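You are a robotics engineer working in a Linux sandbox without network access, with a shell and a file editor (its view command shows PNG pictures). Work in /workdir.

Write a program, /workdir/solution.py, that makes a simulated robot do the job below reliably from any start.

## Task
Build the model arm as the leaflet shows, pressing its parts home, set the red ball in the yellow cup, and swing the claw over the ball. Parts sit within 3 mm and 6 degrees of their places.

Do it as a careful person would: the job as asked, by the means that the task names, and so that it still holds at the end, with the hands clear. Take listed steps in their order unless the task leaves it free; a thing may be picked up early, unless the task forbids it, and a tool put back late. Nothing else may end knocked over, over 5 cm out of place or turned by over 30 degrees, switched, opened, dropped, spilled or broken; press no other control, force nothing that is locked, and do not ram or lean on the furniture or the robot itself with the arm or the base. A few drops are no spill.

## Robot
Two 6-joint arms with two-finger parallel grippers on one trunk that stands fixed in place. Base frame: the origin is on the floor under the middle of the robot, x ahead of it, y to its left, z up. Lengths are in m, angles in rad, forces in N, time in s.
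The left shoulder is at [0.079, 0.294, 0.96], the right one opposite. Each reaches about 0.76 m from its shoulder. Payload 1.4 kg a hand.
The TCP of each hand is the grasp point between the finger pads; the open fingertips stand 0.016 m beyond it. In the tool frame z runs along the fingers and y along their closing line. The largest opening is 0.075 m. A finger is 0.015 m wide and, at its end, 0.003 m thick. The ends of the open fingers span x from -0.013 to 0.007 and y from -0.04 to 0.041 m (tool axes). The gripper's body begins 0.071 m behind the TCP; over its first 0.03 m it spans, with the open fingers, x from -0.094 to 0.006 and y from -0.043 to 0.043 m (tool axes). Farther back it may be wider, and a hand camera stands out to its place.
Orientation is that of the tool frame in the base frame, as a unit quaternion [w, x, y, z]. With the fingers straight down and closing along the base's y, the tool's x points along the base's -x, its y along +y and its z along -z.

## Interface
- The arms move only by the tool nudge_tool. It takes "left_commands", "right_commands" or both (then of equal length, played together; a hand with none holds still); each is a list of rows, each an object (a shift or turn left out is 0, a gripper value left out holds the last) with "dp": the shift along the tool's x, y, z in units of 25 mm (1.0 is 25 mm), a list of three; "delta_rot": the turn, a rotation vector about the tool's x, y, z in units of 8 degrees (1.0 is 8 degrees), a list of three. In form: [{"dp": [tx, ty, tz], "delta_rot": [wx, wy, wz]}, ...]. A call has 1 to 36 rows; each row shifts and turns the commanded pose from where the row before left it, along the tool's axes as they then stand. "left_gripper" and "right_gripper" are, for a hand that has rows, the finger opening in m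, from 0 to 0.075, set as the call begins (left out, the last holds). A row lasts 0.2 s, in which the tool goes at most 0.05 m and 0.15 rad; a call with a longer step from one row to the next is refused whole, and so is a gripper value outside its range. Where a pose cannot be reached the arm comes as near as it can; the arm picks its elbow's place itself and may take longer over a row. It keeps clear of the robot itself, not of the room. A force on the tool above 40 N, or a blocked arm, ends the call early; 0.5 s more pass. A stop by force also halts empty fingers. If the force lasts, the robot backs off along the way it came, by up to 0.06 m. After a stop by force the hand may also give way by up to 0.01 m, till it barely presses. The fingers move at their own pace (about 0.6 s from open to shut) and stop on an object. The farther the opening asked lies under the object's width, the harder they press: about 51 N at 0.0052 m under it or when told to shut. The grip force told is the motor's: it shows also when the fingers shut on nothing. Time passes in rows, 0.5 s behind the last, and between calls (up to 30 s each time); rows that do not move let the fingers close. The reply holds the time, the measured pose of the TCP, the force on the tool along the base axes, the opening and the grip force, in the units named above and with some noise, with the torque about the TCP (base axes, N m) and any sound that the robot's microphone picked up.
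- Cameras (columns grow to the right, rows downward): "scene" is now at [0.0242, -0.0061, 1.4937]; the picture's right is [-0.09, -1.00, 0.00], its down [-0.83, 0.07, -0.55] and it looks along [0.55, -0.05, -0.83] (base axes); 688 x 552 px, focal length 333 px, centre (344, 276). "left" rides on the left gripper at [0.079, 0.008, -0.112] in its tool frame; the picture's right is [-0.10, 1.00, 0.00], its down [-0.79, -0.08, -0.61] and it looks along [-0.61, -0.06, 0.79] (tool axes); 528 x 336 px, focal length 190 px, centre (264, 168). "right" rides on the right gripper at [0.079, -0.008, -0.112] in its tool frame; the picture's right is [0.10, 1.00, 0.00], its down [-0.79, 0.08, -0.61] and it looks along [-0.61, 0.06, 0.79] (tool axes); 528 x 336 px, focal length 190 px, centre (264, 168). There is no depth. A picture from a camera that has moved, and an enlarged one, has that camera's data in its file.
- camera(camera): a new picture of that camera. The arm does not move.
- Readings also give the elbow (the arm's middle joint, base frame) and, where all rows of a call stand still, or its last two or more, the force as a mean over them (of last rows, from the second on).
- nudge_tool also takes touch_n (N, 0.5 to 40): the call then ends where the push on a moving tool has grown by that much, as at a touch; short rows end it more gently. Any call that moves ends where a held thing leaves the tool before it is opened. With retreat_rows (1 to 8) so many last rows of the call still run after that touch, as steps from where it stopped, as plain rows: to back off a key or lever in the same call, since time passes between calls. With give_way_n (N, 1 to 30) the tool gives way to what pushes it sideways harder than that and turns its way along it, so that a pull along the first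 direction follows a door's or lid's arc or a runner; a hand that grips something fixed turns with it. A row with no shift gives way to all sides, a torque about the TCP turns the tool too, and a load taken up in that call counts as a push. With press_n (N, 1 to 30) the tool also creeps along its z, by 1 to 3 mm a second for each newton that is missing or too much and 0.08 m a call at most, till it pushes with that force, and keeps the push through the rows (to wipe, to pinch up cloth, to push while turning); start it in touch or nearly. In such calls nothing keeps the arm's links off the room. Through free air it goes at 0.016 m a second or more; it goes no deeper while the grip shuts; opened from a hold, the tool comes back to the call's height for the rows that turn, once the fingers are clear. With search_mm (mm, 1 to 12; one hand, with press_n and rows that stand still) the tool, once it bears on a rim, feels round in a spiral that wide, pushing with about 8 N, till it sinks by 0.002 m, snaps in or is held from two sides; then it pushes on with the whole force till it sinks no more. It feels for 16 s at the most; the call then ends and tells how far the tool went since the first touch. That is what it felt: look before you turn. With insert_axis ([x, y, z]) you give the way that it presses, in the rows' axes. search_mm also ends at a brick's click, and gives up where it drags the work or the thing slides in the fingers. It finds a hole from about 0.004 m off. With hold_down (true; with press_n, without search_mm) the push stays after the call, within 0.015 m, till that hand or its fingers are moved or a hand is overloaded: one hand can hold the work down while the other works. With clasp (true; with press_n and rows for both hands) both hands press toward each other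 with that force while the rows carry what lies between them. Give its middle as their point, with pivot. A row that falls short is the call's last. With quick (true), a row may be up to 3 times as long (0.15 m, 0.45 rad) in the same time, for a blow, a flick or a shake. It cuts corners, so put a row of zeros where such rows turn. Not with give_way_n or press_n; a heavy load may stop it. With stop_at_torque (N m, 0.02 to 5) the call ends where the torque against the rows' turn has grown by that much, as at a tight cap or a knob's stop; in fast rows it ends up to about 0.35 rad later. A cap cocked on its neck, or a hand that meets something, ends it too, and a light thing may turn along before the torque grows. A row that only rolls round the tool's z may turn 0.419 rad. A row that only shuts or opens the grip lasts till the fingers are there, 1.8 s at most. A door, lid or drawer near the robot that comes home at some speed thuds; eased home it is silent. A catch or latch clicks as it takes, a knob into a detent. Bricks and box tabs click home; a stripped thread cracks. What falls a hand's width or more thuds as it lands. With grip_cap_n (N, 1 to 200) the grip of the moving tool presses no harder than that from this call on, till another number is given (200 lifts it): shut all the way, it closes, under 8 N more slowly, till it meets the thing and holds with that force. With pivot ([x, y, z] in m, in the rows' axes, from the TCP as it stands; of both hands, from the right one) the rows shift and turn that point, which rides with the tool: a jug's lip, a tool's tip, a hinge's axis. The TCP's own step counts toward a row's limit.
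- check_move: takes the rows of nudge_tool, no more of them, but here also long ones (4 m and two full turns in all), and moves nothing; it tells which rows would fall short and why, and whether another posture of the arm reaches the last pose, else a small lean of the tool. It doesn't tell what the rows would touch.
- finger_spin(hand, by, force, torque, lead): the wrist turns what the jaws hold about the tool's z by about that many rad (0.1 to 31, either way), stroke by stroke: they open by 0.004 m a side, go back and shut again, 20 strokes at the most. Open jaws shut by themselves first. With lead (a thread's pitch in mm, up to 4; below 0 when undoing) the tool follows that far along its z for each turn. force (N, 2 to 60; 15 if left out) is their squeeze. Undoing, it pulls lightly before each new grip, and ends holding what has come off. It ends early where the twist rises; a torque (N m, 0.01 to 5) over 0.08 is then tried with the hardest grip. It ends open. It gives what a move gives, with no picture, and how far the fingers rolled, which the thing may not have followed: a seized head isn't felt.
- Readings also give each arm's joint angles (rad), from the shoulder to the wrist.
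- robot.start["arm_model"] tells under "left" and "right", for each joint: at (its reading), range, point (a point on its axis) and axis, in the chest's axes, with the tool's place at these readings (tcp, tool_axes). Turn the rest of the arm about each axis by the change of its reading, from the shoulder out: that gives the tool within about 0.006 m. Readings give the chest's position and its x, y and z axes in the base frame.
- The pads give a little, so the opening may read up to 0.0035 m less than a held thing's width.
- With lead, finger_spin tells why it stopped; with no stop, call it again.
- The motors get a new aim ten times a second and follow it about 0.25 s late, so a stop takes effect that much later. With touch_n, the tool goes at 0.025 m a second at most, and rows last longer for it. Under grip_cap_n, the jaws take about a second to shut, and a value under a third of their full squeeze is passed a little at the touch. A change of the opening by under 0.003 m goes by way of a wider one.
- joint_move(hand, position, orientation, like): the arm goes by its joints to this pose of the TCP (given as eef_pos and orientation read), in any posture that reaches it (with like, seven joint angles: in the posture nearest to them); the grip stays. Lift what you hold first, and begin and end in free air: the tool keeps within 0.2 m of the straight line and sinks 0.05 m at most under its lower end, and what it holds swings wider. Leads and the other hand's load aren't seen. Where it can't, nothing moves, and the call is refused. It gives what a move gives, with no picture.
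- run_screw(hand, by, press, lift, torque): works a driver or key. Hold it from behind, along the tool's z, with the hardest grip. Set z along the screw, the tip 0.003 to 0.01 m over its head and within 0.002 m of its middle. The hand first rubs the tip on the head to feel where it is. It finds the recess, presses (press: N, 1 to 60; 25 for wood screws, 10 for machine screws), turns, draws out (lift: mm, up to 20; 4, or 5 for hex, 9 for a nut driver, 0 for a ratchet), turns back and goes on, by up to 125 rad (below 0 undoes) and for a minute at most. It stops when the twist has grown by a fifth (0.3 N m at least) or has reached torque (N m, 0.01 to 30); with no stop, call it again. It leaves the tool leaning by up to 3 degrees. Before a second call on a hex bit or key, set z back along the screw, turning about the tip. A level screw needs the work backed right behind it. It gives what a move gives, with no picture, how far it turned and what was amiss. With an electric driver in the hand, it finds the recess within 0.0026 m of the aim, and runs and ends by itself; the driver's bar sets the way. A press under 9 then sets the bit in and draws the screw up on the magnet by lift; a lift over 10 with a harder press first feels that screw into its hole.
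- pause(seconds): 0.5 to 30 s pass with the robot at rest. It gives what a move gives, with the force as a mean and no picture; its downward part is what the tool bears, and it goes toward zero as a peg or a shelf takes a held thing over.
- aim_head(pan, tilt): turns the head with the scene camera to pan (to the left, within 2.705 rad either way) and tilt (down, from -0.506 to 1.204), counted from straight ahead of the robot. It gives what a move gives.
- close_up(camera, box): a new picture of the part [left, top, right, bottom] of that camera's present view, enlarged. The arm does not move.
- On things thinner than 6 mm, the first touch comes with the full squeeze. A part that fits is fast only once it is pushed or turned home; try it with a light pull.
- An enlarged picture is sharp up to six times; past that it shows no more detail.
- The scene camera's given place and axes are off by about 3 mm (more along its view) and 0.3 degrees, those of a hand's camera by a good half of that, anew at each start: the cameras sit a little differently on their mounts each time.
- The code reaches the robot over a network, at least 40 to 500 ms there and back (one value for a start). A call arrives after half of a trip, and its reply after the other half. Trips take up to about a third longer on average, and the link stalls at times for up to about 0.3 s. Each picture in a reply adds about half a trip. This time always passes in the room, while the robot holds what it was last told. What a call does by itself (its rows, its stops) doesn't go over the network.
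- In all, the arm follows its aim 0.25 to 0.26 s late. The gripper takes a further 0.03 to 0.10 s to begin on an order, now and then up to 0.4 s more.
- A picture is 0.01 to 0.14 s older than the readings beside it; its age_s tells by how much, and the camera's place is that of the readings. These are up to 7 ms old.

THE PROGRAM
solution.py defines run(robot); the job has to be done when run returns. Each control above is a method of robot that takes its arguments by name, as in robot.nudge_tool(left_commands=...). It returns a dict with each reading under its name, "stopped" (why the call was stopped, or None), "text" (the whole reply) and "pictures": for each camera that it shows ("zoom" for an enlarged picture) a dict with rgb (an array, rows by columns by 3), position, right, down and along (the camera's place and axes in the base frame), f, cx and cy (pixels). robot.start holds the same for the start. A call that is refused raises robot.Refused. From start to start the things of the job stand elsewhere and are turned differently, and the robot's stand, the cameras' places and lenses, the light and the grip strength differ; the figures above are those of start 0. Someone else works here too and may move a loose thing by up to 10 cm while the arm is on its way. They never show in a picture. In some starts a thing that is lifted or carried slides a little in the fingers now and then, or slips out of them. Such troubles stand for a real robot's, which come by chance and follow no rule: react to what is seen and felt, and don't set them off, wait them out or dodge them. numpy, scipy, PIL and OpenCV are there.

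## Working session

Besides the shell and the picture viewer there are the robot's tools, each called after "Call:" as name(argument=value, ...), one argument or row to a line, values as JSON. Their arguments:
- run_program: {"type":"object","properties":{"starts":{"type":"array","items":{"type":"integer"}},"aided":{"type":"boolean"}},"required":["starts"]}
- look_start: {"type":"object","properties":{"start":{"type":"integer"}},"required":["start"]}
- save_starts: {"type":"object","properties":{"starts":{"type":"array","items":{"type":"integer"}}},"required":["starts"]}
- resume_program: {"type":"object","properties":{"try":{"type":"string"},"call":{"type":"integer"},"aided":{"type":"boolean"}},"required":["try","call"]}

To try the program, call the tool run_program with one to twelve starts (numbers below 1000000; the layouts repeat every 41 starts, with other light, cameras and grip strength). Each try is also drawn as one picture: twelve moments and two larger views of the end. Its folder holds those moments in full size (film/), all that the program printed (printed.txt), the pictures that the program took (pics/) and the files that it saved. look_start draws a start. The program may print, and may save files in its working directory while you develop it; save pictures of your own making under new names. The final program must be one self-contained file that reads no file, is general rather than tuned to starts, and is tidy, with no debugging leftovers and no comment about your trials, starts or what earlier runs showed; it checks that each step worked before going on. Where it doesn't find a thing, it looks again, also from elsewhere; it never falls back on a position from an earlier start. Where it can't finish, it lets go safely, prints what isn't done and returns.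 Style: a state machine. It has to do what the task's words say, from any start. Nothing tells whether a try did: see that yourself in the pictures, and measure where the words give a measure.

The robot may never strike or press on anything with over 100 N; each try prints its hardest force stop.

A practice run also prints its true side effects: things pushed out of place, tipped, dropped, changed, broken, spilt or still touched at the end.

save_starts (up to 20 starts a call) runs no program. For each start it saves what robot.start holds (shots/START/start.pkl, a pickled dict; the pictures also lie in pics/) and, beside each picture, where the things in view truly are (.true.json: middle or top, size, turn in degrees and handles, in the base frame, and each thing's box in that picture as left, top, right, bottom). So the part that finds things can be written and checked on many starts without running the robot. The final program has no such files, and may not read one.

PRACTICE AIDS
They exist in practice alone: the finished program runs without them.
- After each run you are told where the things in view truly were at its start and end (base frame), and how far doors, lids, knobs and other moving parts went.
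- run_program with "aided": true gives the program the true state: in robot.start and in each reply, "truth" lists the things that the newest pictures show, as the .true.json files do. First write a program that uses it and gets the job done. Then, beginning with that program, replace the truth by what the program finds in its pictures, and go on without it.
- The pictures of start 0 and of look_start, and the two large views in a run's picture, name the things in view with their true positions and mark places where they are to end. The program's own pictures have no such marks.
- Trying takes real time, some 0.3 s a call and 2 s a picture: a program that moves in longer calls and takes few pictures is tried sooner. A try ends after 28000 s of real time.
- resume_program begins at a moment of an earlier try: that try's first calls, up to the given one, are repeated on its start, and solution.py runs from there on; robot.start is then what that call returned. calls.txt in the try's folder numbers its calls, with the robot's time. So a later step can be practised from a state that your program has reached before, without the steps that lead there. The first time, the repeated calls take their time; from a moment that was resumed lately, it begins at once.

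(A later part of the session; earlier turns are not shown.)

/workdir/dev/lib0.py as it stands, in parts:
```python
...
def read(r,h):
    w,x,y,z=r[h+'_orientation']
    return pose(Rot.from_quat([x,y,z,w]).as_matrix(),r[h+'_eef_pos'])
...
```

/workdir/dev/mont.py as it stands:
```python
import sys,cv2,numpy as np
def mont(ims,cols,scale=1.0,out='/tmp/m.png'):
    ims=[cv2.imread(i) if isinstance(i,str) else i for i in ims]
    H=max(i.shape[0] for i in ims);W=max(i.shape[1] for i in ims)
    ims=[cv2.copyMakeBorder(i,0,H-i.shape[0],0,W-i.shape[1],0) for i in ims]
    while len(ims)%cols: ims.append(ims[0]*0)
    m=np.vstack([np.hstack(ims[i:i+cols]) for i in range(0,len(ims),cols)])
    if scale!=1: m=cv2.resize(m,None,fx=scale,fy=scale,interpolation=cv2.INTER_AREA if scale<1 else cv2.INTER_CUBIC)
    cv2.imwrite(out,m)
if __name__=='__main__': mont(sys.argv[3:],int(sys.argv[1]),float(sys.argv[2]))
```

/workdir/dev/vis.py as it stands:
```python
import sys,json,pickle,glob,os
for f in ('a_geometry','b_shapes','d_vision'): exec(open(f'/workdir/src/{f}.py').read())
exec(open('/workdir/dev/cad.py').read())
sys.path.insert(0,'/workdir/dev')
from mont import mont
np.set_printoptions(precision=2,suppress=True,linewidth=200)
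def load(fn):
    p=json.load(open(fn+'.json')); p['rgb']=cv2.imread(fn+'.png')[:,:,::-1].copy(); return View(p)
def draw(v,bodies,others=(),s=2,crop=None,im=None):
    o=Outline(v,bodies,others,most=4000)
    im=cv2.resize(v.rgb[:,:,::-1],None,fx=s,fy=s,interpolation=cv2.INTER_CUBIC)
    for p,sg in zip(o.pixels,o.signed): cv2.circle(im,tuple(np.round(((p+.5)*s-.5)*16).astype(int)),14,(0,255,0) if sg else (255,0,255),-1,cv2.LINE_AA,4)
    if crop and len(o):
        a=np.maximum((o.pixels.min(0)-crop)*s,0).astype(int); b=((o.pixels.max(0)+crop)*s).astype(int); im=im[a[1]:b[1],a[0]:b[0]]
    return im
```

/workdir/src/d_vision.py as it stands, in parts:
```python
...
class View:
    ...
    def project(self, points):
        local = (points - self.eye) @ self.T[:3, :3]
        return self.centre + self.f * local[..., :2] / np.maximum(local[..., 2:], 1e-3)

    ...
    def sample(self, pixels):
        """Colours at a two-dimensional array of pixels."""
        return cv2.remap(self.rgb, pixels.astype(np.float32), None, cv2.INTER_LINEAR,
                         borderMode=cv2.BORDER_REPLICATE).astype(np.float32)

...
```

Call:
run_program(
  starts=[1,2,3,4,5,6,8,9,10,14,15,16],
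  aided=true,
)

```text
start 1: the program ran to its end; ended at 5 s after 12 calls; force stops 0; side effects: none; picture: runs/009_start1/film.png
truly, at the start (base frame, m): arm base middle [0.522, -0.425, 0.753], turned -2.0 degrees; counterweight middle [0.516, -0.082, 0.75], turned -72.0 degrees; claw jaw middle [0.42, -0.072, 0.756], turned -175.0 degrees; counterweight middle [0.529, -0.214, 0.745], turned -162.0 degrees; claw jaw middle [0.514, -0.292, 0.751], turned 6.0 degrees; red ball middle [0.463, -0.566, 0.766], turned -107.0 degrees; arm controller middle [0.525, 0.18, 0.761], turned -90.0 degrees; blue-hub motor middle [0.562, 0.018, 0.761], turned -69.0 degrees; ball cup middle [0.495, 0.005, 0.755], turned -90.0 degrees; orange-hub motor middle [0.49, 0.092, 0.766], turned -90.0 degrees; slanted strut middle [0.367, 0.069, 0.782], turned 89.0 degrees; boom middle [0.426, 0.102, 0.767], turned -90.0 degrees; green-hub motor middle [0.43, -0.234, 0.756], turned 168.0 degrees; turntable middle [0.477, -0.424, 0.766], turned to 0.0 degrees (shut 0.0, open 100.0); main keyboard grave key middle [0.459, -0.646, 0.757], slid to -0.0 (shut 0.0, open 0.004); main keyboard first control key middle [0.387, -0.669, 0.757], slid to -0.0 (shut 0.0, open 0.004)
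truly, at the end (base frame, m): arm base middle [0.522, -0.425, 0.753], turned -2.0 degrees; counterweight middle [0.516, -0.082, 0.75], turned -72.0 degrees; claw jaw middle [0.42, -0.072, 0.756], turned -175.0 degrees; counterweight middle [0.529, -0.214, 0.745], turned -162.0 degrees; claw jaw middle [0.514, -0.292, 0.751], turned 6.0 degrees; red ball middle [0.463, -0.566, 0.766], turned -107.0 degrees; arm controller middle [0.525, 0.18, 0.761], turned -90.0 degrees; blue-hub motor middle [0.562, 0.018, 0.761], turned -69.0 degrees; ball cup middle [0.495, 0.005, 0.755], turned -90.0 degrees; orange-hub motor middle [0.49, 0.092, 0.766], turned -90.0 degrees; slanted strut middle [0.367, 0.069, 0.782], turned 89.0 degrees; boom middle [0.426, 0.102, 0.767], turned -90.0 degrees; green-hub motor middle [0.43, -0.234, 0.756], turned 168.0 degrees; main keyboard first control key middle [0.387, -0.669, 0.757], slid to -0.0 (shut 0.0, open 0.004); main keyboard first system key middle [0.393, -0.692, 0.757], slid to -0.0 (shut 0.0, open 0.004); main keyboard first shift key middle [0.408, -0.673, 0.757], slid to -0.0 (shut 0.0, open 0.004)
truly, parts that move: turntable turns from 0 (shut) to 100 (open) degrees: 0 at the start, 0 to 0 on the way, 0 at the end; main keyboard grave key slides from 0 (shut) to 4 (open) mm: -0 at the start, -0 to -0 on the way, -0 at the end; main keyboard first control key slides from 0 (shut) to 4 (open) mm: -0 at the start, -0 to -0 on the way, -0 at the end; main keyboard first system key slides from 0 (shut) to 4 (open) mm: -0 at the start, -0 to -0 on the way, -0 at the end; main keyboard first shift key slides from 0 (shut) to 4 (open) mm: -0 at the start, -0 to -0 on the way, -0 at the end

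start 2: the program ran to its end; ended at 5 s after 12 calls; force stops 0; side effects: none; picture: runs/009_start2/film.png
truly, at the start (base frame, m): arm base middle [0.512, -0.297, 0.753], turned -92.0 degrees; counterweight middle [0.594, -0.024, 0.75], turned 47.0 degrees; claw jaw middle [0.602, -0.072, 0.779], turned -90.0 degrees; counterweight middle [0.419, -0.052, 0.745], turned 21.0 degrees; claw jaw middle [0.654, -0.324, 0.751], turned -170.0 degrees; red ball middle [0.593, -0.517, 0.766], turned -97.0 degrees; arm controller middle [0.575, 0.23, 0.761], turned -90.0 degrees; blue-hub motor middle [0.724, 0.21, 0.763], turned 178.0 degrees; ball cup middle [0.545, 0.055, 0.755], turned -90.0 degrees; orange-hub motor middle [0.54, 0.142, 0.766], turned -90.0 degrees; slanted strut middle [0.608, 0.047, 0.787], turned -90.0 degrees; boom middle [0.476, 0.152, 0.767], turned -90.0 degrees; green-hub motor middle [0.514, -0.015, 0.761], turned -131.0 degrees; turntable middle [0.514, -0.252, 0.766], turned to 0.0 degrees (shut 0.0, open 100.0); arm parts board middle [0.54, 0.08, 0.774], turned -90.0 degrees
truly, at the end (base frame, m): arm base middle [0.512, -0.297, 0.753], turned -92.0 degrees; counterweight middle [0.594, -0.024, 0.75], turned 47.0 degrees; claw jaw middle [0.602, -0.072, 0.779], turned -90.0 degrees; counterweight middle [0.419, -0.052, 0.745], turned 21.0 degrees; claw jaw middle [0.654, -0.324, 0.751], turned -170.0 degrees; red ball middle [0.593, -0.517, 0.766], turned -97.0 degrees; arm controller middle [0.575, 0.23, 0.761], turned -90.0 degrees; blue-hub motor middle [0.724, 0.21, 0.763], turned 178.0 degrees; ball cup middle [0.545, 0.055, 0.755], turned -90.0 degrees; orange-hub motor middle [0.54, 0.142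, 0.766], turned -90.0 degrees; slanted strut middle [0.608, 0.047, 0.787], turned -90.0 degrees; boom middle [0.476, 0.152, 0.767], turned -90.0 degrees; green-hub motor middle [0.514, -0.015, 0.761], turned -131.0 degrees; main keyboard first control key middle [0.437, -0.619, 0.757], slid to -0.0 (shut 0.0, open 0.004); main keyboard first system key middle [0.443, -0.642, 0.757], slid to -0.0 (shut 0.0, open 0.004); main keyboard first shift key middle [0.458, -0.623, 0.757], slid to -0.0 (shut 0.0, open 0.004)
truly, parts that move: turntable turns from 0 (shut) to 100 (open) degrees: 0 at the start, 0 to 0 on the way, 0 at the end; main keyboard first control key slides from 0 (shut) to 4 (open) mm: -0 at the start, -0 to -0 on the way, -0 at the end; main keyboard first system key slides from 0 (shut) to 4 (open) mm: -0 at the start, -0 to -0 on the way, -0 at the end; main keyboard first shift key slides from 0 (shut) to 4 (open) mm: -0 at the start, -0 to -0 on the way, -0 at the end

start 3: the program ran to its end; ended at 10 s after 12 calls; force stops 0; side effects: none; picture: runs/009_start3/film.png
truly, at the start (base frame, m): arm base middle [0.397, -0.301, 0.753], turned -88.0 degrees; counterweight middle [0.349, 0.01, 0.75], turned 15.0 degrees; claw jaw middle [0.452, -0.072, 0.779], turned -90.0 degrees; counterweight middle [0.258, 0.045, 0.745], turned 39.0 degrees; claw jaw middle [0.439, -0.021, 0.756], turned -174.0 degrees; red ball middle [0.404, -0.518, 0.766], turned -89.0 degrees; arm controller middle [0.425, 0.23, 0.761], turned -90.0 degrees; blue-hub motor middle [0.456, 0.142, 0.761], turned -90.0 degrees; ball cup middle [0.336, -0.077, 0.755], turned -17.0 degrees; orange-hub motor middle [0.407, 0.135, 0.766],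 turned -81.0 degrees; slanted strut middle [0.458, 0.047, 0.787], turned -90.0 degrees; boom middle [0.326, 0.152, 0.767], turned -90.0 degrees; green-hub motor middle [0.276, -0.287, 0.756], turned -99.0 degrees; arm parts board middle [0.39, 0.08, 0.774], turned -90.0 degrees; turntable middle [0.395, -0.256, 0.766], turned to 0.0 degrees (shut 0.0, open 100.0); arm leaflet middle [0.595, -0.032, 0.873], turned -90.0 degrees
truly, at the end (base frame, m): arm base middle [0.397, -0.301, 0.753], turned -88.0 degrees; counterweight middle [0.349, 0.01, 0.75], turned 15.0 degrees; claw jaw middle [0.452, -0.072, 0.779], turned -90.0 degrees; counterweight middle [0.258, 0.045, 0.745], turned 39.0 degrees; claw jaw middle [0.439, -0.021, 0.756], turned -174.0 degrees; red ball middle [0.404, -0.518, 0.766], turned -89.0 degrees; arm controller middle [0.425, 0.23, 0.761], turned -90.0 degrees; blue-hub motor middle [0.456, 0.142, 0.761], turned -90.0 degrees; ball cup middle [0.336, -0.077, 0.755], turned -17.0 degrees; orange-hub motor middle [0.407, 0.135, 0.766], turned -81.0 degrees; slanted strut middle [0.458, 0.047, 0.787], turned -90.0 degrees; boom middle [0.326, 0.152, 0.767], turned -90.0 degrees; green-hub motor middle [0.276, -0.287, 0.756], turned -99.0 degrees; main keyboard first control key middle [0.287, -0.619, 0.757], slid to -0.0 (shut 0.0, open 0.004); main keyboard first system key middle [0.293, -0.642, 0.757], slid to -0.0 (shut 0.0, open 0.004); main keyboard first shift key middle [0.308, -0.623, 0.757], slid to -0.0 (shut 0.0, open 0.004)
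truly, parts that move: turntable turns from 0 (shut) to 100 (open) degrees: 0 at the start, 0 to 0 on the way, 0 at the end; main keyboard first shift key slides from 0 (shut) to 4 (open) mm: -0 at the start, -0 to -0 on the way, -0 at the end; main keyboard caps lock key slides from 0 (shut) to 4 (open) mm: -0 at the start, -0 to -0 on the way, -0 at the end; main keyboard tab key slides from 0 (shut) to 4 (open) mm: -0 at the start, -0 to -0 on the way, -0 at the end; main keyboard first control key slides from 0 (shut) to 4 (open) mm: -0 at the start, -0 to -0 on the way, -0 at the end; main keyboard first system key slides from 0 (shut) to 4 (open) mm: -0 at the start, -0 to -0 on the way, -0 at the end

start 4: the program ran to its end; ended at 8 s after 12 calls; force stops 0; side effects: none; picture: runs/009_start4/film.png
truly, at the start (base frame, m): arm base middle [0.509, -0.244, 0.753], turned 89.0 degrees; counterweight middle [0.403, 0.084, 0.745], turned 144.0 degrees; claw jaw middle [0.602, -0.022, 0.779], turned -90.0 degrees; counterweight middle [0.474, -0.037, 0.75], turned -90.0 degrees; claw jaw middle [0.55, -0.022, 0.779], turned 90.0 degrees; red ball middle [0.563, -0.464, 0.766], turned -112.0 degrees; arm controller middle [0.575, 0.28, 0.761], turned -90.0 degrees; blue-hub motor middle [0.602, 0.213, 0.761], turned 26.0 degrees; ball cup middle [0.545, 0.105, 0.755], turned -90.0 degrees; orange-hub motor middle [0.54, 0.192, 0.766], turned -90.0 degrees; slanted strut middle [0.607, 0.087, 0.787], turned 105.0 degrees; boom middle [0.476, 0.202, 0.767], turned -90.0 degrees; green-hub motor middle [0.472, 0.037, 0.761], turned -90.0 degrees; turntable middle [0.509, -0.289, 0.766], turned to 0.0 degrees (shut 0.0, open 100.0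); arm parts board middle [0.54, 0.13, 0.774], turned -90.0 degrees
truly, at the end (base frame, m): arm base middle [0.509, -0.244, 0.753], turned 89.0 degrees; counterweight middle [0.403, 0.084, 0.745], turned 144.0 degrees; claw jaw middle [0.602, -0.022, 0.779], turned -90.0 degrees; counterweight middle [0.474, -0.037, 0.75], turned -90.0 degrees; claw jaw middle [0.55, -0.022, 0.779], turned 90.0 degrees; red ball middle [0.563, -0.464, 0.766], turned -112.0 degrees; arm controller middle [0.575, 0.28, 0.761], turned -90.0 degrees; blue-hub motor middle [0.602, 0.213, 0.761], turned 26.0 degrees; ball cup middle [0.545, 0.105, 0.755], turned -90.0 degrees; orange-hub motor middle [0.54, 0.192, 0.766], turned -90.0 degrees; slanted strut middle [0.607, 0.087, 0.787], turned 105.0 degrees; boom middle [0.476, 0.202, 0.767], turned -90.0 degrees; green-hub motor middle [0.472, 0.037, 0.761], turned -90.0 degrees; main keyboard first control key middle [0.437, -0.569, 0.757], slid to -0.0 (shut 0.0, open 0.004); main keyboard first system key middle [0.443, -0.592, 0.757], slid to -0.0 (shut 0.0, open 0.004); main keyboard first alt key middle [0.45, -0.615, 0.757], slid to -0.0 (shut 0.0, open 0.004)
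truly, parts that move: turntable turns from 0 (shut) to 100 (open) degrees: 0 at the start, 0 to 0 on the way, 0 at the end; main keyboard first control key slides from 0 (shut) to 4 (open) mm: -0 at the start, -0 to -0 on the way, -0 at the end; main keyboard first system key slides from 0 (shut) to 4 (open) mm: -0 at the start, -0 to -0 on the way, -0 at the end; main keyboard first shift key slides from 0 (shut) to 4 (open) mm: -0 at the start, -0 to -0 on the way, -0 at the end; main keyboard first alt key slides from 0 (shut) to 4 (open) mm: -0 at the start, -0 to -0 on the way, -0 at the end

start 5: the program ran to its end; ended at 8 s after 12 calls; force stops 0; side effects: none; picture: runs/009_start5/film.png
truly, at the start (base frame, m): arm base middle [0.435, -0.2, 0.753], turned -90.0 degrees; counterweight middle [0.562, 0.356, 0.745], turned -103.0 degrees; claw jaw middle [0.561, -0.317, 0.751], turned -27.0 degrees; counterweight middle [0.455, 0.08, 0.75], turned 148.0 degrees; claw jaw middle [0.303, -0.068, 0.748], turned -6.0 degrees; red ball middle [0.471, -0.4, 0.766], turned -107.0 degrees; arm controller middle [0.475, 0.33, 0.761], turned -90.0 degrees; blue-hub motor middle [0.506, 0.242, 0.761], turned -90.0 degrees; ball cup middle [0.445, 0.155, 0.755], turned -90.0 degrees; orange-hub motor middle [0.44, 0.242, 0.766], turned -90.0 degrees; slanted strut middle [0.508, 0.147, 0.787], turned -90.0 degrees; boom middle [0.376, 0.252, 0.767], turned -90.0 degrees; green-hub motor middle [0.372, 0.053, 0.761], turned 121.0 degrees; turntable middle [0.435, -0.155, 0.766], turned to 0.0 degrees (shut 0.0, open 100.0); arm parts board middle [0.44, 0.18, 0.774], turned -90.0 degrees; arm leaflet middle [0.645, 0.068, 0.873],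 turned -90.0 degrees
truly, at the end (base frame, m): arm base middle [0.435, -0.2, 0.753], turned -90.0 degrees; counterweight middle [0.562, 0.356, 0.745], turned -103.0 degrees; claw jaw middle [0.561, -0.317, 0.751], turned -27.0 degrees; counterweight middle [0.455, 0.08, 0.75], turned 148.0 degrees; claw jaw middle [0.303, -0.068, 0.748], turned -6.0 degrees; red ball middle [0.471, -0.4, 0.766], turned -107.0 degrees; arm controller middle [0.475, 0.33, 0.761], turned -90.0 degrees; blue-hub motor middle [0.506, 0.242, 0.761], turned -90.0 degrees; ball cup middle [0.445, 0.155, 0.755], turned -90.0 degrees; orange-hub motor middle [0.44, 0.242, 0.766], turned -90.0 degrees; slanted strut middle [0.508, 0.147, 0.787], turned -90.0 degrees; boom middle [0.376, 0.252, 0.767], turned -90.0 degrees; green-hub motor middle [0.372, 0.053, 0.761], turned 121.0 degrees; main keyboard first alt key middle [0.35, -0.565, 0.757], slid to -0.0 (shut 0.0, open 0.004); main keyboard first system key middle [0.343, -0.542, 0.757], slid to -0.0 (shut 0.0, open 0.004); main keyboard first control key middle [0.337, -0.519, 0.757], slid to -0.0 (shut 0.0, open 0.004)
truly, parts that move: turntable turns from 0 (shut) to 100 (open) degrees: 0 at the start, 0 to 0 on the way, 0 at the end; main keyboard first control key slides from 0 (shut) to 4 (open) mm: -0 at the start, -0 to -0 on the way, -0 at the end; main keyboard first shift key slides from 0 (shut) to 4 (open) mm: -0 at the start, -0 to -0 on the way, -0 at the end; main keyboard letter a key slides from 0 (shut) to 4 (open) mm: -0 at the start, -0 to -0 on the way, -0 at the end; main keyboard first alt key slides from 0 (shut) to 4 (open) mm: -0 at the start, -0 to -0 on the way, -0 at the end; main keyboard first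 system key slides from 0 (shut) to 4 (open) mm: -0 at the start, -0 to -0 on the way, -0 at the end

start 6: the program ran to its end; ended at 6 s after 12 calls; force stops 0; side effects: none; picture: runs/009_start6/film.png
truly, at the start (base frame, m): arm base middle [0.448, -0.3, 0.753], turned -92.0 degrees; counterweight middle [0.58, 0.215, 0.745], turned 24.0 degrees; claw jaw middle [0.556, -0.326, 0.751], turned -121.0 degrees; counterweight middle [0.43, -0.047, 0.75], turned 21.0 degrees; claw jaw middle [0.518, -0.086, 0.757], turned -167.0 degrees; red ball middle [0.423, -0.512, 0.766], turned -104.0 degrees; arm controller middle [0.459, 0.22, 0.761], turned -88.0 degrees; blue-hub motor middle [0.489, 0.078, 0.761], turned 92.0 degrees; ball cup middle [0.436, 0.044, 0.755], turned -88.0 degrees; orange-hub motor middle [0.427, 0.13, 0.766], turned -88.0 degrees; slanted strut middle [0.498, -0.01, 0.787], turned 116.0 degrees; boom middle [0.363, 0.138, 0.767], turned -88.0 degrees; green-hub motor middle [0.365, -0.027, 0.761], turned -88.0 degrees; turntable middle [0.45, -0.255, 0.766], turned to 0.0 degrees (shut 0.0, open 100.0); arm parts board middle [0.43, 0.068, 0.774], turned -88.0 degrees; arm leaflet middle [0.645, -0.032, 0.873], turned -90.0 degrees
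truly, at the end (base frame, m): arm base middle [0.448, -0.3, 0.753], turned -92.0 degrees; counterweight middle [0.58, 0.215, 0.745], turned 24.0 degrees; claw jaw middle [0.556, -0.326, 0.751], turned -121.0 degrees; counterweight middle [0.43, -0.047, 0.75], turned 21.0 degrees; claw jaw middle [0.518, -0.086, 0.757], turned -167.0 degrees; red ball middle [0.423, -0.512, 0.766], turned -104.0 degrees; arm controller middle [0.459, 0.22, 0.761], turned -88.0 degrees; blue-hub motor middle [0.489, 0.078, 0.761], turned 92.0 degrees; ball cup middle [0.436, 0.044, 0.755], turned -88.0 degrees; orange-hub motor middle [0.427, 0.13, 0.766], turned -88.0 degrees; slanted strut middle [0.498, -0.01, 0.787], turned 116.0 degrees; boom middle [0.363, 0.138, 0.767], turned -88.0 degrees; green-hub motor middle [0.365, -0.027, 0.761], turned -88.0 degrees; main keyboard first control key middle [0.337, -0.619, 0.757], slid to -0.0 (shut 0.0, open 0.004); main keyboard first system key middle [0.343, -0.642, 0.757], slid to -0.0 (shut 0.0, open 0.004); main keyboard first alt key middle [0.35, -0.665, 0.757], slid to -0.0 (shut 0.0, open 0.004)
truly, parts that move: turntable turns from 0 (shut) to 100 (open) degrees: 0 at the start, 0 to 0 on the way, 0 at the end; main keyboard caps lock key slides from 0 (shut) to 4 (open) mm: -0 at the start, -0 to -0 on the way, -0 at the end; main keyboard tab key slides from 0 (shut) to 4 (open) mm: -0 at the start, -0 to -0 on the way, -0 at the end; main keyboard letter q key slides from 0 (shut) to 4 (open) mm: -0 at the start, -0 to -0 on the way, -0 at the end; main keyboard first control key slides from 0 (shut) to 4 (open) mm: -0 at the start, -0 to -0 on the way, -0 at the end; main keyboard first system key slides from 0 (shut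) to 4 (open) mm: -0 at the start, -0 to -0 on the way, -0 at the end; main keyboard first alt key slides from 0 (shut) to 4 (open) mm: -0 at the start, -0 to -0 on the way, -0 at the end

start 8: the program ran to its end; ended at 8 s after 12 calls; force stops 0; side effects: none; picture: runs/009_start8/film.png
truly, at the start (base frame, m): arm base middle [0.465, -0.215, 0.753], turned -89.0 degrees; counterweight middle [0.367, 0.062, 0.745], turned 67.0 degrees; claw jaw middle [0.39, -0.027, 0.751], turned 94.0 degrees; counterweight middle [0.371, 0.244, 0.745], turned 132.0 degrees; claw jaw middle [0.657, -0.203, 0.751], turned 153.0 degrees; red ball middle [0.626, -0.36, 0.766], turned -113.0 degrees; arm controller middle [0.525, 0.33, 0.761], turned -90.0 degrees; blue-hub motor middle [0.556, 0.242, 0.761], turned -90.0 degrees; ball cup middle [0.546, 0.168, 0.755], turned 47.0 degrees; orange-hub motor middle [0.49, 0.242, 0.766], turned -90.0 degrees; slanted strut middle [0.491, 0.091, 0.787], turned -5.0 degrees; boom middle [0.426, 0.252, 0.767], turned -90.0 degrees; green-hub motor middle [0.472, 0.037, 0.761], turned -172.0 degrees; turntable middle [0.464, -0.17, 0.766], turned to 0.0 degrees (shut 0.0, open 100.0); arm parts board middle [0.49, 0.18, 0.774], turned -90.0 degrees; arm leaflet middle [0.695, 0.068, 0.873], turned -90.0 degrees
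truly, at the end (base frame, m): arm base middle [0.465, -0.215, 0.753], turned -89.0 degrees; counterweight middle [0.367, 0.062, 0.745], turned 67.0 degrees; claw jaw middle [0.39, -0.027, 0.751], turned 94.0 degrees; counterweight middle [0.371, 0.244, 0.745], turned 132.0 degrees; claw jaw middle [0.657, -0.203, 0.751], turned 153.0 degrees; red ball middle [0.626, -0.36, 0.766], turned -113.0 degrees; arm controller middle [0.525, 0.33, 0.761], turned -90.0 degrees; blue-hub motor middle [0.556, 0.242, 0.761], turned -90.0 degrees; ball cup middle [0.546, 0.168, 0.755], turned 47.0 degrees; orange-hub motor middle [0.49, 0.242, 0.766], turned -90.0 degrees; slanted strut middle [0.491, 0.091, 0.787], turned -5.0 degrees; boom middle [0.426, 0.252, 0.767], turned -90.0 degrees; green-hub motor middle [0.472, 0.037, 0.761], turned -172.0 degrees; main keyboard first system key middle [0.393, -0.542, 0.757], slid to -0.0 (shut 0.0, open 0.004); main keyboard first alt key middle [0.4, -0.565, 0.757], slid to -0.0 (shut 0.0, open 0.004); main keyboard first control key middle [0.387, -0.519, 0.757], slid to -0.0 (shut 0.0, open 0.004)
truly, parts that move: turntable turns from 0 (shut) to 100 (open) degrees: 0 at the start, 0 to 0 on the way, 0 at the end; main keyboard first system key slides from 0 (shut) to 4 (open) mm: -0 at the start, -0 to -0 on the way, -0 at the end; main keyboard first alt key slides from 0 (shut) to 4 (open) mm: -0 at the start, -0 to -0 on the way, -0 at the end; main keyboard first control key slides from 0 (shut) to 4 (open) mm: -0 at the start, -0 to -0 on the way, -0 at the end

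start 9: the program ran to its end; ended at 11 s after 12 calls; force stops 0; side effects: none; picture: runs/009_start9/film.png
truly, at the start (base frame, m): arm base middle [0.493, -0.16, 0.753], turned -89.0 degrees; counterweight middle [0.369, 0.082, 0.745], turned -106.0 degrees; claw jaw middle [0.654, -0.189, 0.751], turned 162.0 degrees; counterweight middle [0.37, 0.207, 0.745], turned -169.0 degrees; claw jaw middle [0.485, 0.078, 0.756], turned 26.0 degrees; red ball middle [0.459, -0.361, 0.766], turned -108.0 degrees; arm controller middle [0.539, 0.374, 0.761], turned 66.0 degrees; blue-hub motor middle [0.556, 0.292, 0.761], turned -90.0 degrees; ball cup middle [0.501, 0.183, 0.755], turned 10.0 degrees; orange-hub motor middle [0.49, 0.292, 0.766], turned -90.0 degrees; slanted strut middle [0.561, 0.124, 0.787], turned -112.0 degrees; boom middle [0.426, 0.302, 0.767], turned -90.0 degrees; green-hub motor middle [0.422, 0.137, 0.761], turned -90.0 degrees; arm parts board middle [0.49, 0.23, 0.774], turned -90.0 degrees; turntable middle [0.493, -0.115, 0.766], turned to 0.0 degrees (shut 0.0, open 100.0); link lead second plug middle [0.66, 0.364, 0.744], turned 163.0 degrees
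truly, at the end (base frame, m): arm base middle [0.493, -0.16, 0.753], turned -89.0 degrees; counterweight middle [0.369, 0.082, 0.745], turned -106.0 degrees; claw jaw middle [0.654, -0.189, 0.751], turned 162.0 degrees; counterweight middle [0.37, 0.207, 0.745], turned -169.0 degrees; claw jaw middle [0.485, 0.078, 0.756], turned 26.0 degrees; red ball middle [0.459, -0.361, 0.766], turned -108.0 degrees; arm controller middle [0.539, 0.374, 0.761], turned 66.0 degrees; blue-hub motor middle [0.556, 0.292, 0.761], turned -90.0 degrees; ball cup middle [0.501, 0.183, 0.755], turned 10.0 degrees; orange-hub motor middle [0.49, 0.292, 0.766], turned -90.0 degrees; slanted strut middle [0.561, 0.124, 0.787], turned -112.0 degrees; boom middle [0.426, 0.302, 0.767], turned -90.0 degrees; green-hub motor middle [0.422, 0.137, 0.761], turned -90.0 degrees; main keyboard first alt key middle [0.4, -0.515, 0.757], slid to -0.0 (shut 0.0, open 0.004); main keyboard space key middle [0.419, -0.581, 0.757], slid to -0.0 (shut 0.0, open 0.004); main keyboard first system key middle [0.393, -0.492, 0.757], slid to -0.0 (shut 0.0, open 0.004)
truly, parts that move: turntable turns from 0 (shut) to 100 (open) degrees: 0 at the start, 0 to 0 on the way, 0 at the end; main keyboard first system key slides from 0 (shut) to 4 (open) mm: -0 at the start, -0 to -0 on the way, -0 at the end; main keyboard first control key slides from 0 (shut) to 4 (open) mm: -0 at the start, -0 to -0 on the way, -0 at the end; main keyboard letter x key slides from 0 (shut) to 4 (open) mm: -0 at the start, -0 to -0 on the way, -0 at the end; main keyboard first alt key slides from 0 (shut) to 4 (open) mm: -0 at the start, -0 to -0 on the way, -0 at the end; main keyboard space key slides from 0 (shut) to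 4 (open) mm: -0 at the start, -0 to -0 on the way, -0 at the end

start 10: the program ran to its end; ended at 11 s after 12 calls; force stops 0; side effects: none; picture: runs/009_start10/film.png
truly, at the start (base frame, m): arm base middle [0.534, -0.361, 0.753], turned -86.0 degrees; counterweight middle [0.425, -0.049, 0.745], turned -158.0 degrees; claw jaw middle [0.499, -0.178, 0.754], turned 90.0 degrees; counterweight middle [0.699, -0.403, 0.745], turned 23.0 degrees; claw jaw middle [0.605, -0.02, 0.756], turned -110.0 degrees; red ball middle [0.567, -0.567, 0.766], turned -89.0 degrees; arm controller middle [0.549, 0.177, 0.761], turned -176.0 degrees; blue-hub motor middle [0.606, 0.092, 0.761], turned -90.0 degrees; ball cup middle [0.537, 0.002, 0.755], turned -118.0 degrees; orange-hub motor middle [0.548, 0.083, 0.766], turned -107.0 degrees; slanted strut middle [0.663, 0.174, 0.782], turned 71.0 degrees; boom middle [0.476, 0.102, 0.767], turned -90.0 degrees; green-hub motor middle [0.472, -0.063, 0.761], turned -90.0 degrees; turntable middle [0.531, -0.316, 0.766], turned to 0.0 degrees (shut 0.0, open 100.0); arm parts board middle [0.54, 0.03, 0.774], turned -90.0 degrees
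truly, at the end (base frame, m): arm base middle [0.534, -0.361, 0.753], turned -86.0 degrees; counterweight middle [0.425, -0.049, 0.745], turned -158.0 degrees; claw jaw middle [0.499, -0.178, 0.754], turned 90.0 degrees; counterweight middle [0.699, -0.403, 0.745], turned 23.0 degrees; claw jaw middle [0.605, -0.02, 0.756], turned -110.0 degrees; red ball middle [0.567, -0.567, 0.766], turned -89.0 degrees; arm controller middle [0.549, 0.177, 0.761], turned -176.0 degrees; blue-hub motor middle [0.606, 0.092, 0.761], turned -90.0 degrees; ball cup middle [0.537, 0.002, 0.755], turned -118.0 degrees; orange-hub motor middle [0.548, 0.083, 0.766], turned -107.0 degrees; slanted strut middle [0.663, 0.174, 0.782], turned 71.0 degrees; boom middle [0.476, 0.102, 0.767], turned -90.0 degrees; green-hub motor middle [0.472, -0.063, 0.761], turned -90.0 degrees; main keyboard first control key middle [0.437, -0.669, 0.757], slid to -0.0 (shut 0.0, open 0.004); main keyboard first system key middle [0.443, -0.692, 0.757], slid to -0.0 (shut 0.0, open 0.004); main keyboard first shift key middle [0.458, -0.673, 0.757], slid to -0.0 (shut 0.0, open 0.004)
truly, parts that move: turntable turns from 0 (shut) to 100 (open) degrees: 0 at the start, 0 to 0 on the way, 0 at the end; main keyboard first control key slides from 0 (shut) to 4 (open) mm: -0 at the start, -0 to -0 on the way, -0 at the end; main keyboard first system key slides from 0 (shut) to 4 (open) mm: -0 at the start, -0 to -0 on the way, -0 at the end; main keyboard first shift key slides from 0 (shut) to 4 (open) mm: -0 at the start, -0 to -0 on the way, -0 at the end

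start 14: the program ran to its end; ended at 7 s after 12 calls; force stops 0; side effects: none; picture: runs/009_start14/film.png
truly, at the start (base frame, m): arm base middle [0.407, -0.272, 0.753], turned -90.0 degrees; counterweight middle [0.398, -0.035, 0.75], turned -8.0 degrees; claw jaw middle [0.505, -0.074, 0.754], turned 90.0 degrees; counterweight middle [0.313, -0.067, 0.745], turned -137.0 degrees; claw jaw middle [0.597, -0.292, 0.751], turned -46.0 degrees; red ball middle [0.579, -0.421, 0.766], turned -53.0 degrees; arm controller middle [0.493, 0.264, 0.761], turned -83.0 degrees; blue-hub motor middle [0.506, 0.192, 0.761], turned -90.0 degrees; ball cup middle [0.445, 0.105, 0.755], turned -90.0 degrees; orange-hub motor middle [0.44, 0.192, 0.766], turned -90.0 degrees; slanted strut middle [0.508, 0.097, 0.787], turned -90.0 degrees; boom middle [0.376, 0.202, 0.767], turned -90.0 degrees; green-hub motor middle [0.409, 0.034, 0.761], turned 168.0 degrees; main keyboard first control key middle [0.337, -0.569, 0.757], slid to -0.0 (shut 0.0, open 0.004); main keyboard first shift key middle [0.358, -0.573, 0.757], slid to -0.0 (shut 0.0, open 0.004); main keyboard first system key middle [0.343, -0.592, 0.757], slid to -0.0 (shut 0.0, open 0.004)
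truly, at the end (base frame, m): arm base middle [0.407, -0.272, 0.753], turned -90.0 degrees; counterweight middle [0.398, -0.035, 0.75], turned -8.0 degrees; claw jaw middle [0.505, -0.074, 0.754], turned 90.0 degrees; counterweight middle [0.313, -0.067, 0.745], turned -137.0 degrees; claw jaw middle [0.597, -0.292, 0.751], turned -46.0 degrees; red ball middle [0.579, -0.421, 0.766], turned -53.0 degrees; arm controller middle [0.493, 0.264, 0.761], turned -83.0 degrees; blue-hub motor middle [0.506, 0.192, 0.761], turned -90.0 degrees; ball cup middle [0.445, 0.105, 0.755], turned -90.0 degrees; orange-hub motor middle [0.44, 0.192, 0.766], turned -90.0 degrees; slanted strut middle [0.508, 0.097, 0.787], turned -90.0 degrees; boom middle [0.376, 0.202, 0.767], turned -90.0 degrees; green-hub motor middle [0.409, 0.034, 0.761], turned 168.0 degrees; main keyboard first control key middle [0.337, -0.569, 0.757], slid to -0.0 (shut 0.0, open 0.004); main keyboard first system key middle [0.343, -0.592, 0.757], slid to -0.0 (shut 0.0, open 0.004); main keyboard first alt key middle [0.35, -0.615, 0.757], slid to -0.0 (shut 0.0, open 0.004)
truly, parts that move: main keyboard first control key slides from 0 (shut) to 4 (open) mm: -0 at the start, -0 to -0 on the way, -0 at the end; main keyboard first shift key slides from 0 (shut) to 4 (open) mm: -0 at the start, -0 to -0 on the way, -0 at the end; main keyboard first system key slides from 0 (shut) to 4 (open) mm: -0 at the start, -0 to -0 on the way, -0 at the end; main keyboard first alt key slides from 0 (shut) to 4 (open) mm: -0 at the start, -0 to -0 on the way, -0 at the end

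start 15: the program ran to its end; ended at 7 s after 12 calls; force stops 0; side effects: none; picture: runs/009_start15/film.png
truly, at the start (base frame, m): arm base middle [0.433, -0.21, 0.753], turned -89.0 degrees; counterweight middle [0.318, -0.085, 0.745], turned 171.0 degrees; claw jaw middle [0.616, -0.258, 0.751], turned 17.0 degrees; counterweight middle [0.452, 0.086, 0.75], turned 93.0 degrees; claw jaw middle [0.475, -0.015, 0.757], turned -28.0 degrees; red ball middle [0.462, -0.416, 0.766], turned -86.0 degrees; arm controller middle [0.475, 0.33, 0.761], turned -90.0 degrees; blue-hub motor middle [0.506, 0.242, 0.761], turned -90.0 degrees; ball cup middle [0.386, 0.092, 0.755], turned 71.0 degrees; orange-hub motor middle [0.44, 0.242, 0.766], turned -90.0 degrees; slanted strut middle [0.506, 0.132, 0.787], turned 102.0 degrees; boom middle [0.376, 0.252, 0.767], turned -90.0 degrees; green-hub motor middle [0.319, 0.088, 0.756], turned 100.0 degrees; turntable middle [0.433, -0.165, 0.766], turned to 0.0 degrees (shut 0.0, open 100.0); arm parts board middle [0.44, 0.18, 0.774], turned -90.0 degrees; arm leaflet middle [0.645, 0.068, 0.873], turned -90.0 degrees
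truly, at the end (base frame, m): arm base middle [0.433, -0.21, 0.753], turned -89.0 degrees; counterweight middle [0.318, -0.085, 0.745], turned 171.0 degrees; claw jaw middle [0.616, -0.258, 0.751], turned 17.0 degrees; counterweight middle [0.452, 0.086, 0.75], turned 93.0 degrees; claw jaw middle [0.475, -0.015, 0.757], turned -28.0 degrees; red ball middle [0.462, -0.416, 0.766], turned -86.0 degrees; arm controller middle [0.475, 0.33, 0.761], turned -90.0 degrees; blue-hub motor middle [0.506, 0.242, 0.761], turned -90.0 degrees; ball cup middle [0.386, 0.092, 0.755], turned 71.0 degrees; orange-hub motor middle [0.44, 0.242, 0.766], turned -90.0 degrees; slanted strut middle [0.506, 0.132, 0.787], turned 102.0 degrees; boom middle [0.376, 0.252, 0.767], turned -90.0 degrees; green-hub motor middle [0.319, 0.088, 0.756], turned 100.0 degrees; main keyboard first alt key middle [0.35, -0.565, 0.757], slid to -0.0 (shut 0.0, open 0.004); main keyboard first system key middle [0.343, -0.542, 0.757], slid to -0.0 (shut 0.0, open 0.004); main keyboard first control key middle [0.337, -0.519, 0.757], slid to -0.0 (shut 0.0, open 0.004)
truly, parts that move: turntable turns from 0 (shut) to 100 (open) degrees: 0 at the start, 0 to 0 on the way, 0 at the end; main keyboard first control key slides from 0 (shut) to 4 (open) mm: -0 at the start, -0 to -0 on the way, -0 at the end; main keyboard first shift key slides from 0 (shut) to 4 (open) mm: -0 at the start, -0 to -0 on the way, -0 at the end; main keyboard letter a key slides from 0 (shut) to 4 (open) mm: -0 at the start, -0 to -0 on the way, -0 at the end; main keyboard first alt key slides from 0 (shut) to 4 (open) mm: -0 at the start, -0 to -0 on the way, -0 at the end; main keyboard first system key slides from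 0 (shut) to 4 (open) mm: -0 at the start, -0 to -0 on the way, -0 at the end

start 16: the program ran to its end; ended at 7 s after 12 calls; force stops 0; side effects: none; picture: runs/009_start16/film.png
truly, at the start (base frame, m): arm base middle [0.463, -0.297, 0.753], turned -86.0 degrees; counterweight middle [0.49, -0.011, 0.75], turned -90.0 degrees; claw jaw middle [0.571, -0.078, 0.756], turned 180.0 degrees; counterweight middle [0.5, 0.175, 0.75], turned -165.0 degrees; claw jaw middle [0.56, 0.142, 0.757], turned 68.0 degrees; red ball middle [0.525, -0.512, 0.766], turned -90.0 degrees; arm controller middle [0.525, 0.23, 0.761], turned -90.0 degrees; blue-hub motor middle [0.498, 0.066, 0.761], turned -68.0 degrees; ball cup middle [0.624, 0.246, 0.75], turned 83.0 degrees; orange-hub motor middle [0.369, -0.006, 0.761], turned 90.0 degrees; slanted strut middle [0.558, 0.047, 0.787], turned -90.0 degrees; boom middle [0.426, 0.152, 0.767], turned -90.0 degrees; green-hub motor middle [0.422, -0.013, 0.761], turned -90.0 degrees; turntable middle [0.46, -0.252, 0.766], turned to 0.0 degrees (shut 0.0, open 100.0); arm parts board middle [0.49, 0.08, 0.774], turned -90.0 degrees; arm leaflet middle [0.695, -0.032, 0.873], turned -90.0 degrees
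truly, at the end (base frame, m): arm base middle [0.463, -0.297, 0.753], turned -86.0 degrees; counterweight middle [0.49, -0.011, 0.75], turned -90.0 degrees; claw jaw middle [0.571, -0.078, 0.756], turned 180.0 degrees; counterweight middle [0.5, 0.175, 0.75], turned -165.0 degrees; claw jaw middle [0.56, 0.142, 0.757], turned 68.0 degrees; red ball middle [0.525, -0.512, 0.766], turned -90.0 degrees; arm controller middle [0.525, 0.23, 0.761], turned -90.0 degrees; blue-hub motor middle [0.498, 0.066, 0.761], turned -68.0 degrees; ball cup middle [0.624, 0.246, 0.75], turned 83.0 degrees; orange-hub motor middle [0.369, -0.006, 0.761], turned 90.0 degrees; slanted strut middle [0.558, 0.047, 0.787], turned -90.0 degrees; boom middle [0.426, 0.152, 0.767], turned -90.0 degrees; green-hub motor middle [0.422, -0.013, 0.761], turned -90.0 degrees; main keyboard first control key middle [0.387, -0.619, 0.757], slid to -0.0 (shut 0.0, open 0.004); main keyboard first system key middle [0.393, -0.642, 0.757], slid to -0.0 (shut 0.0, open 0.004); main keyboard first shift key middle [0.408, -0.623, 0.757], slid to -0.0 (shut 0.0, open 0.004)
truly, parts that move: turntable turns from 0 (shut) to 100 (open) degrees: 0 at the start, 0 to 0 on the way, 0 at the end; main keyboard first shift key slides from 0 (shut) to 4 (open) mm: -0 at the start, -0 to -0 on the way, -0 at the end; main keyboard caps lock key slides from 0 (shut) to 4 (open) mm: -0 at the start, -0 to -0 on the way, -0 at the end; main keyboard letter a key slides from 0 (shut) to 4 (open) mm: -0 at the start, -0 to -0 on the way, -0 at the end; main keyboard first control key slides from 0 (shut) to 4 (open) mm: -0 at the start, -0 to -0 on the way, -0 at the end; main keyboard first system key slides from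 0 (shut) to 4 (open) mm: -0 at the start, -0 to -0 on the way, -0 at the end
```

```bash
cd /workdir; cat runs/009_start1/pics/003_*json runs/009_start1/pics/004_*.json runs/009_start1/pics/00[56]_zoom.json runs/009_start1/pics/009_zoom.json 2>/dev/null; echo; cat >> dev/vis.py <<'E'
def mosaic(run):
    vs=[load(f[:-4]) for f in sorted(glob.glob(run+'/pics/*zoom.png'))[:8]]
    c=np.max([v.centre for v in vs],0); off=[np.rint(c-v.centre).astype(int) for v in vs]
    size=np.max(off,0)+vs[0].size; im=np.zeros((size[1],size[0],3),np.uint8)
    for v,o in zip(vs,off): im[o[1]:o[1]+v.size[1],o[0]:o[0]+v.size[0]]=v.rgb
    v=vs[0]; v.rgb=im; v.centre=c; v.size=size; return v
def truth(run):
    seen={}
    for tr in pickle.load(open(run+'/truth.pkl','rb')):
        for t in tr:
            if 'key' not in t['name']: seen[(t['name'],tuple(t['centre']))]=t
    return list(seen.values())
E
cat > /tmp/a.py <<'E'
exec(open('dev/vis.py').read())
ims=[]
for s in (2,3,6,10,14,16):
    v=mosaic(f'runs/009_start{s}')
    b=[t for t in json.load(open(f'shots/{s}/pics/000_scene.true.json'))['things']+truth(f'runs/009_start{s}') if t['name']=='boom'][0]['centre']
    X,Y=np.meshgrid(np.arange(b[0]+.28,b[0]-.12,-.001),np.arange(b[1]+.18,b[1]-.72,-.001),indexing='ij')
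    ims.append(v.sample(v.project(np.stack([X,Y,X*0+.745],-1)))[:,:,::-1].astype(np.uint8))
mont(ims,2)
E
python3 /tmp/a.py
```

```text
{"position": [0.0249, -0.0029, 1.4943], "right": [-0.0412, -0.9991, 0.0], "down": [-0.8292, 0.0342, -0.558], "along": [0.5575, -0.023, -0.8299], "f": 339.5, "cx": 344.0, "cy": 276.0, "age_s": 0.022}{"position": [0.0249, -0.0029, 1.4943], "right": [-0.0412, -0.9992, 0.0], "down": [-0.8291, 0.0342, -0.558], "along": [0.5575, -0.023, -0.8299], "f": 1697.3, "cx": 1320.0, "cy": 430.0, "age_s": 0.049}{"position": [0.0249, -0.0029, 1.4943], "right": [-0.0412, -0.9992, 0.0], "down": [-0.8291, 0.0342, -0.558], "along": [0.5575, -0.023, -0.8299], "f": 1697.3, "cx": 632.0, "cy": 430.0, "age_s": 0.032}{"position": [0.0249, -0.0029, 1.4943], "right": [-0.0412, -0.9992, 0.0], "down": [-0.8291, 0.0342, -0.558], "along": [0.5575, -0.023, -0.8299], "f": 1697.3, "cx": 1320.0, "cy": -122.0, "age_s": 0.032}
```

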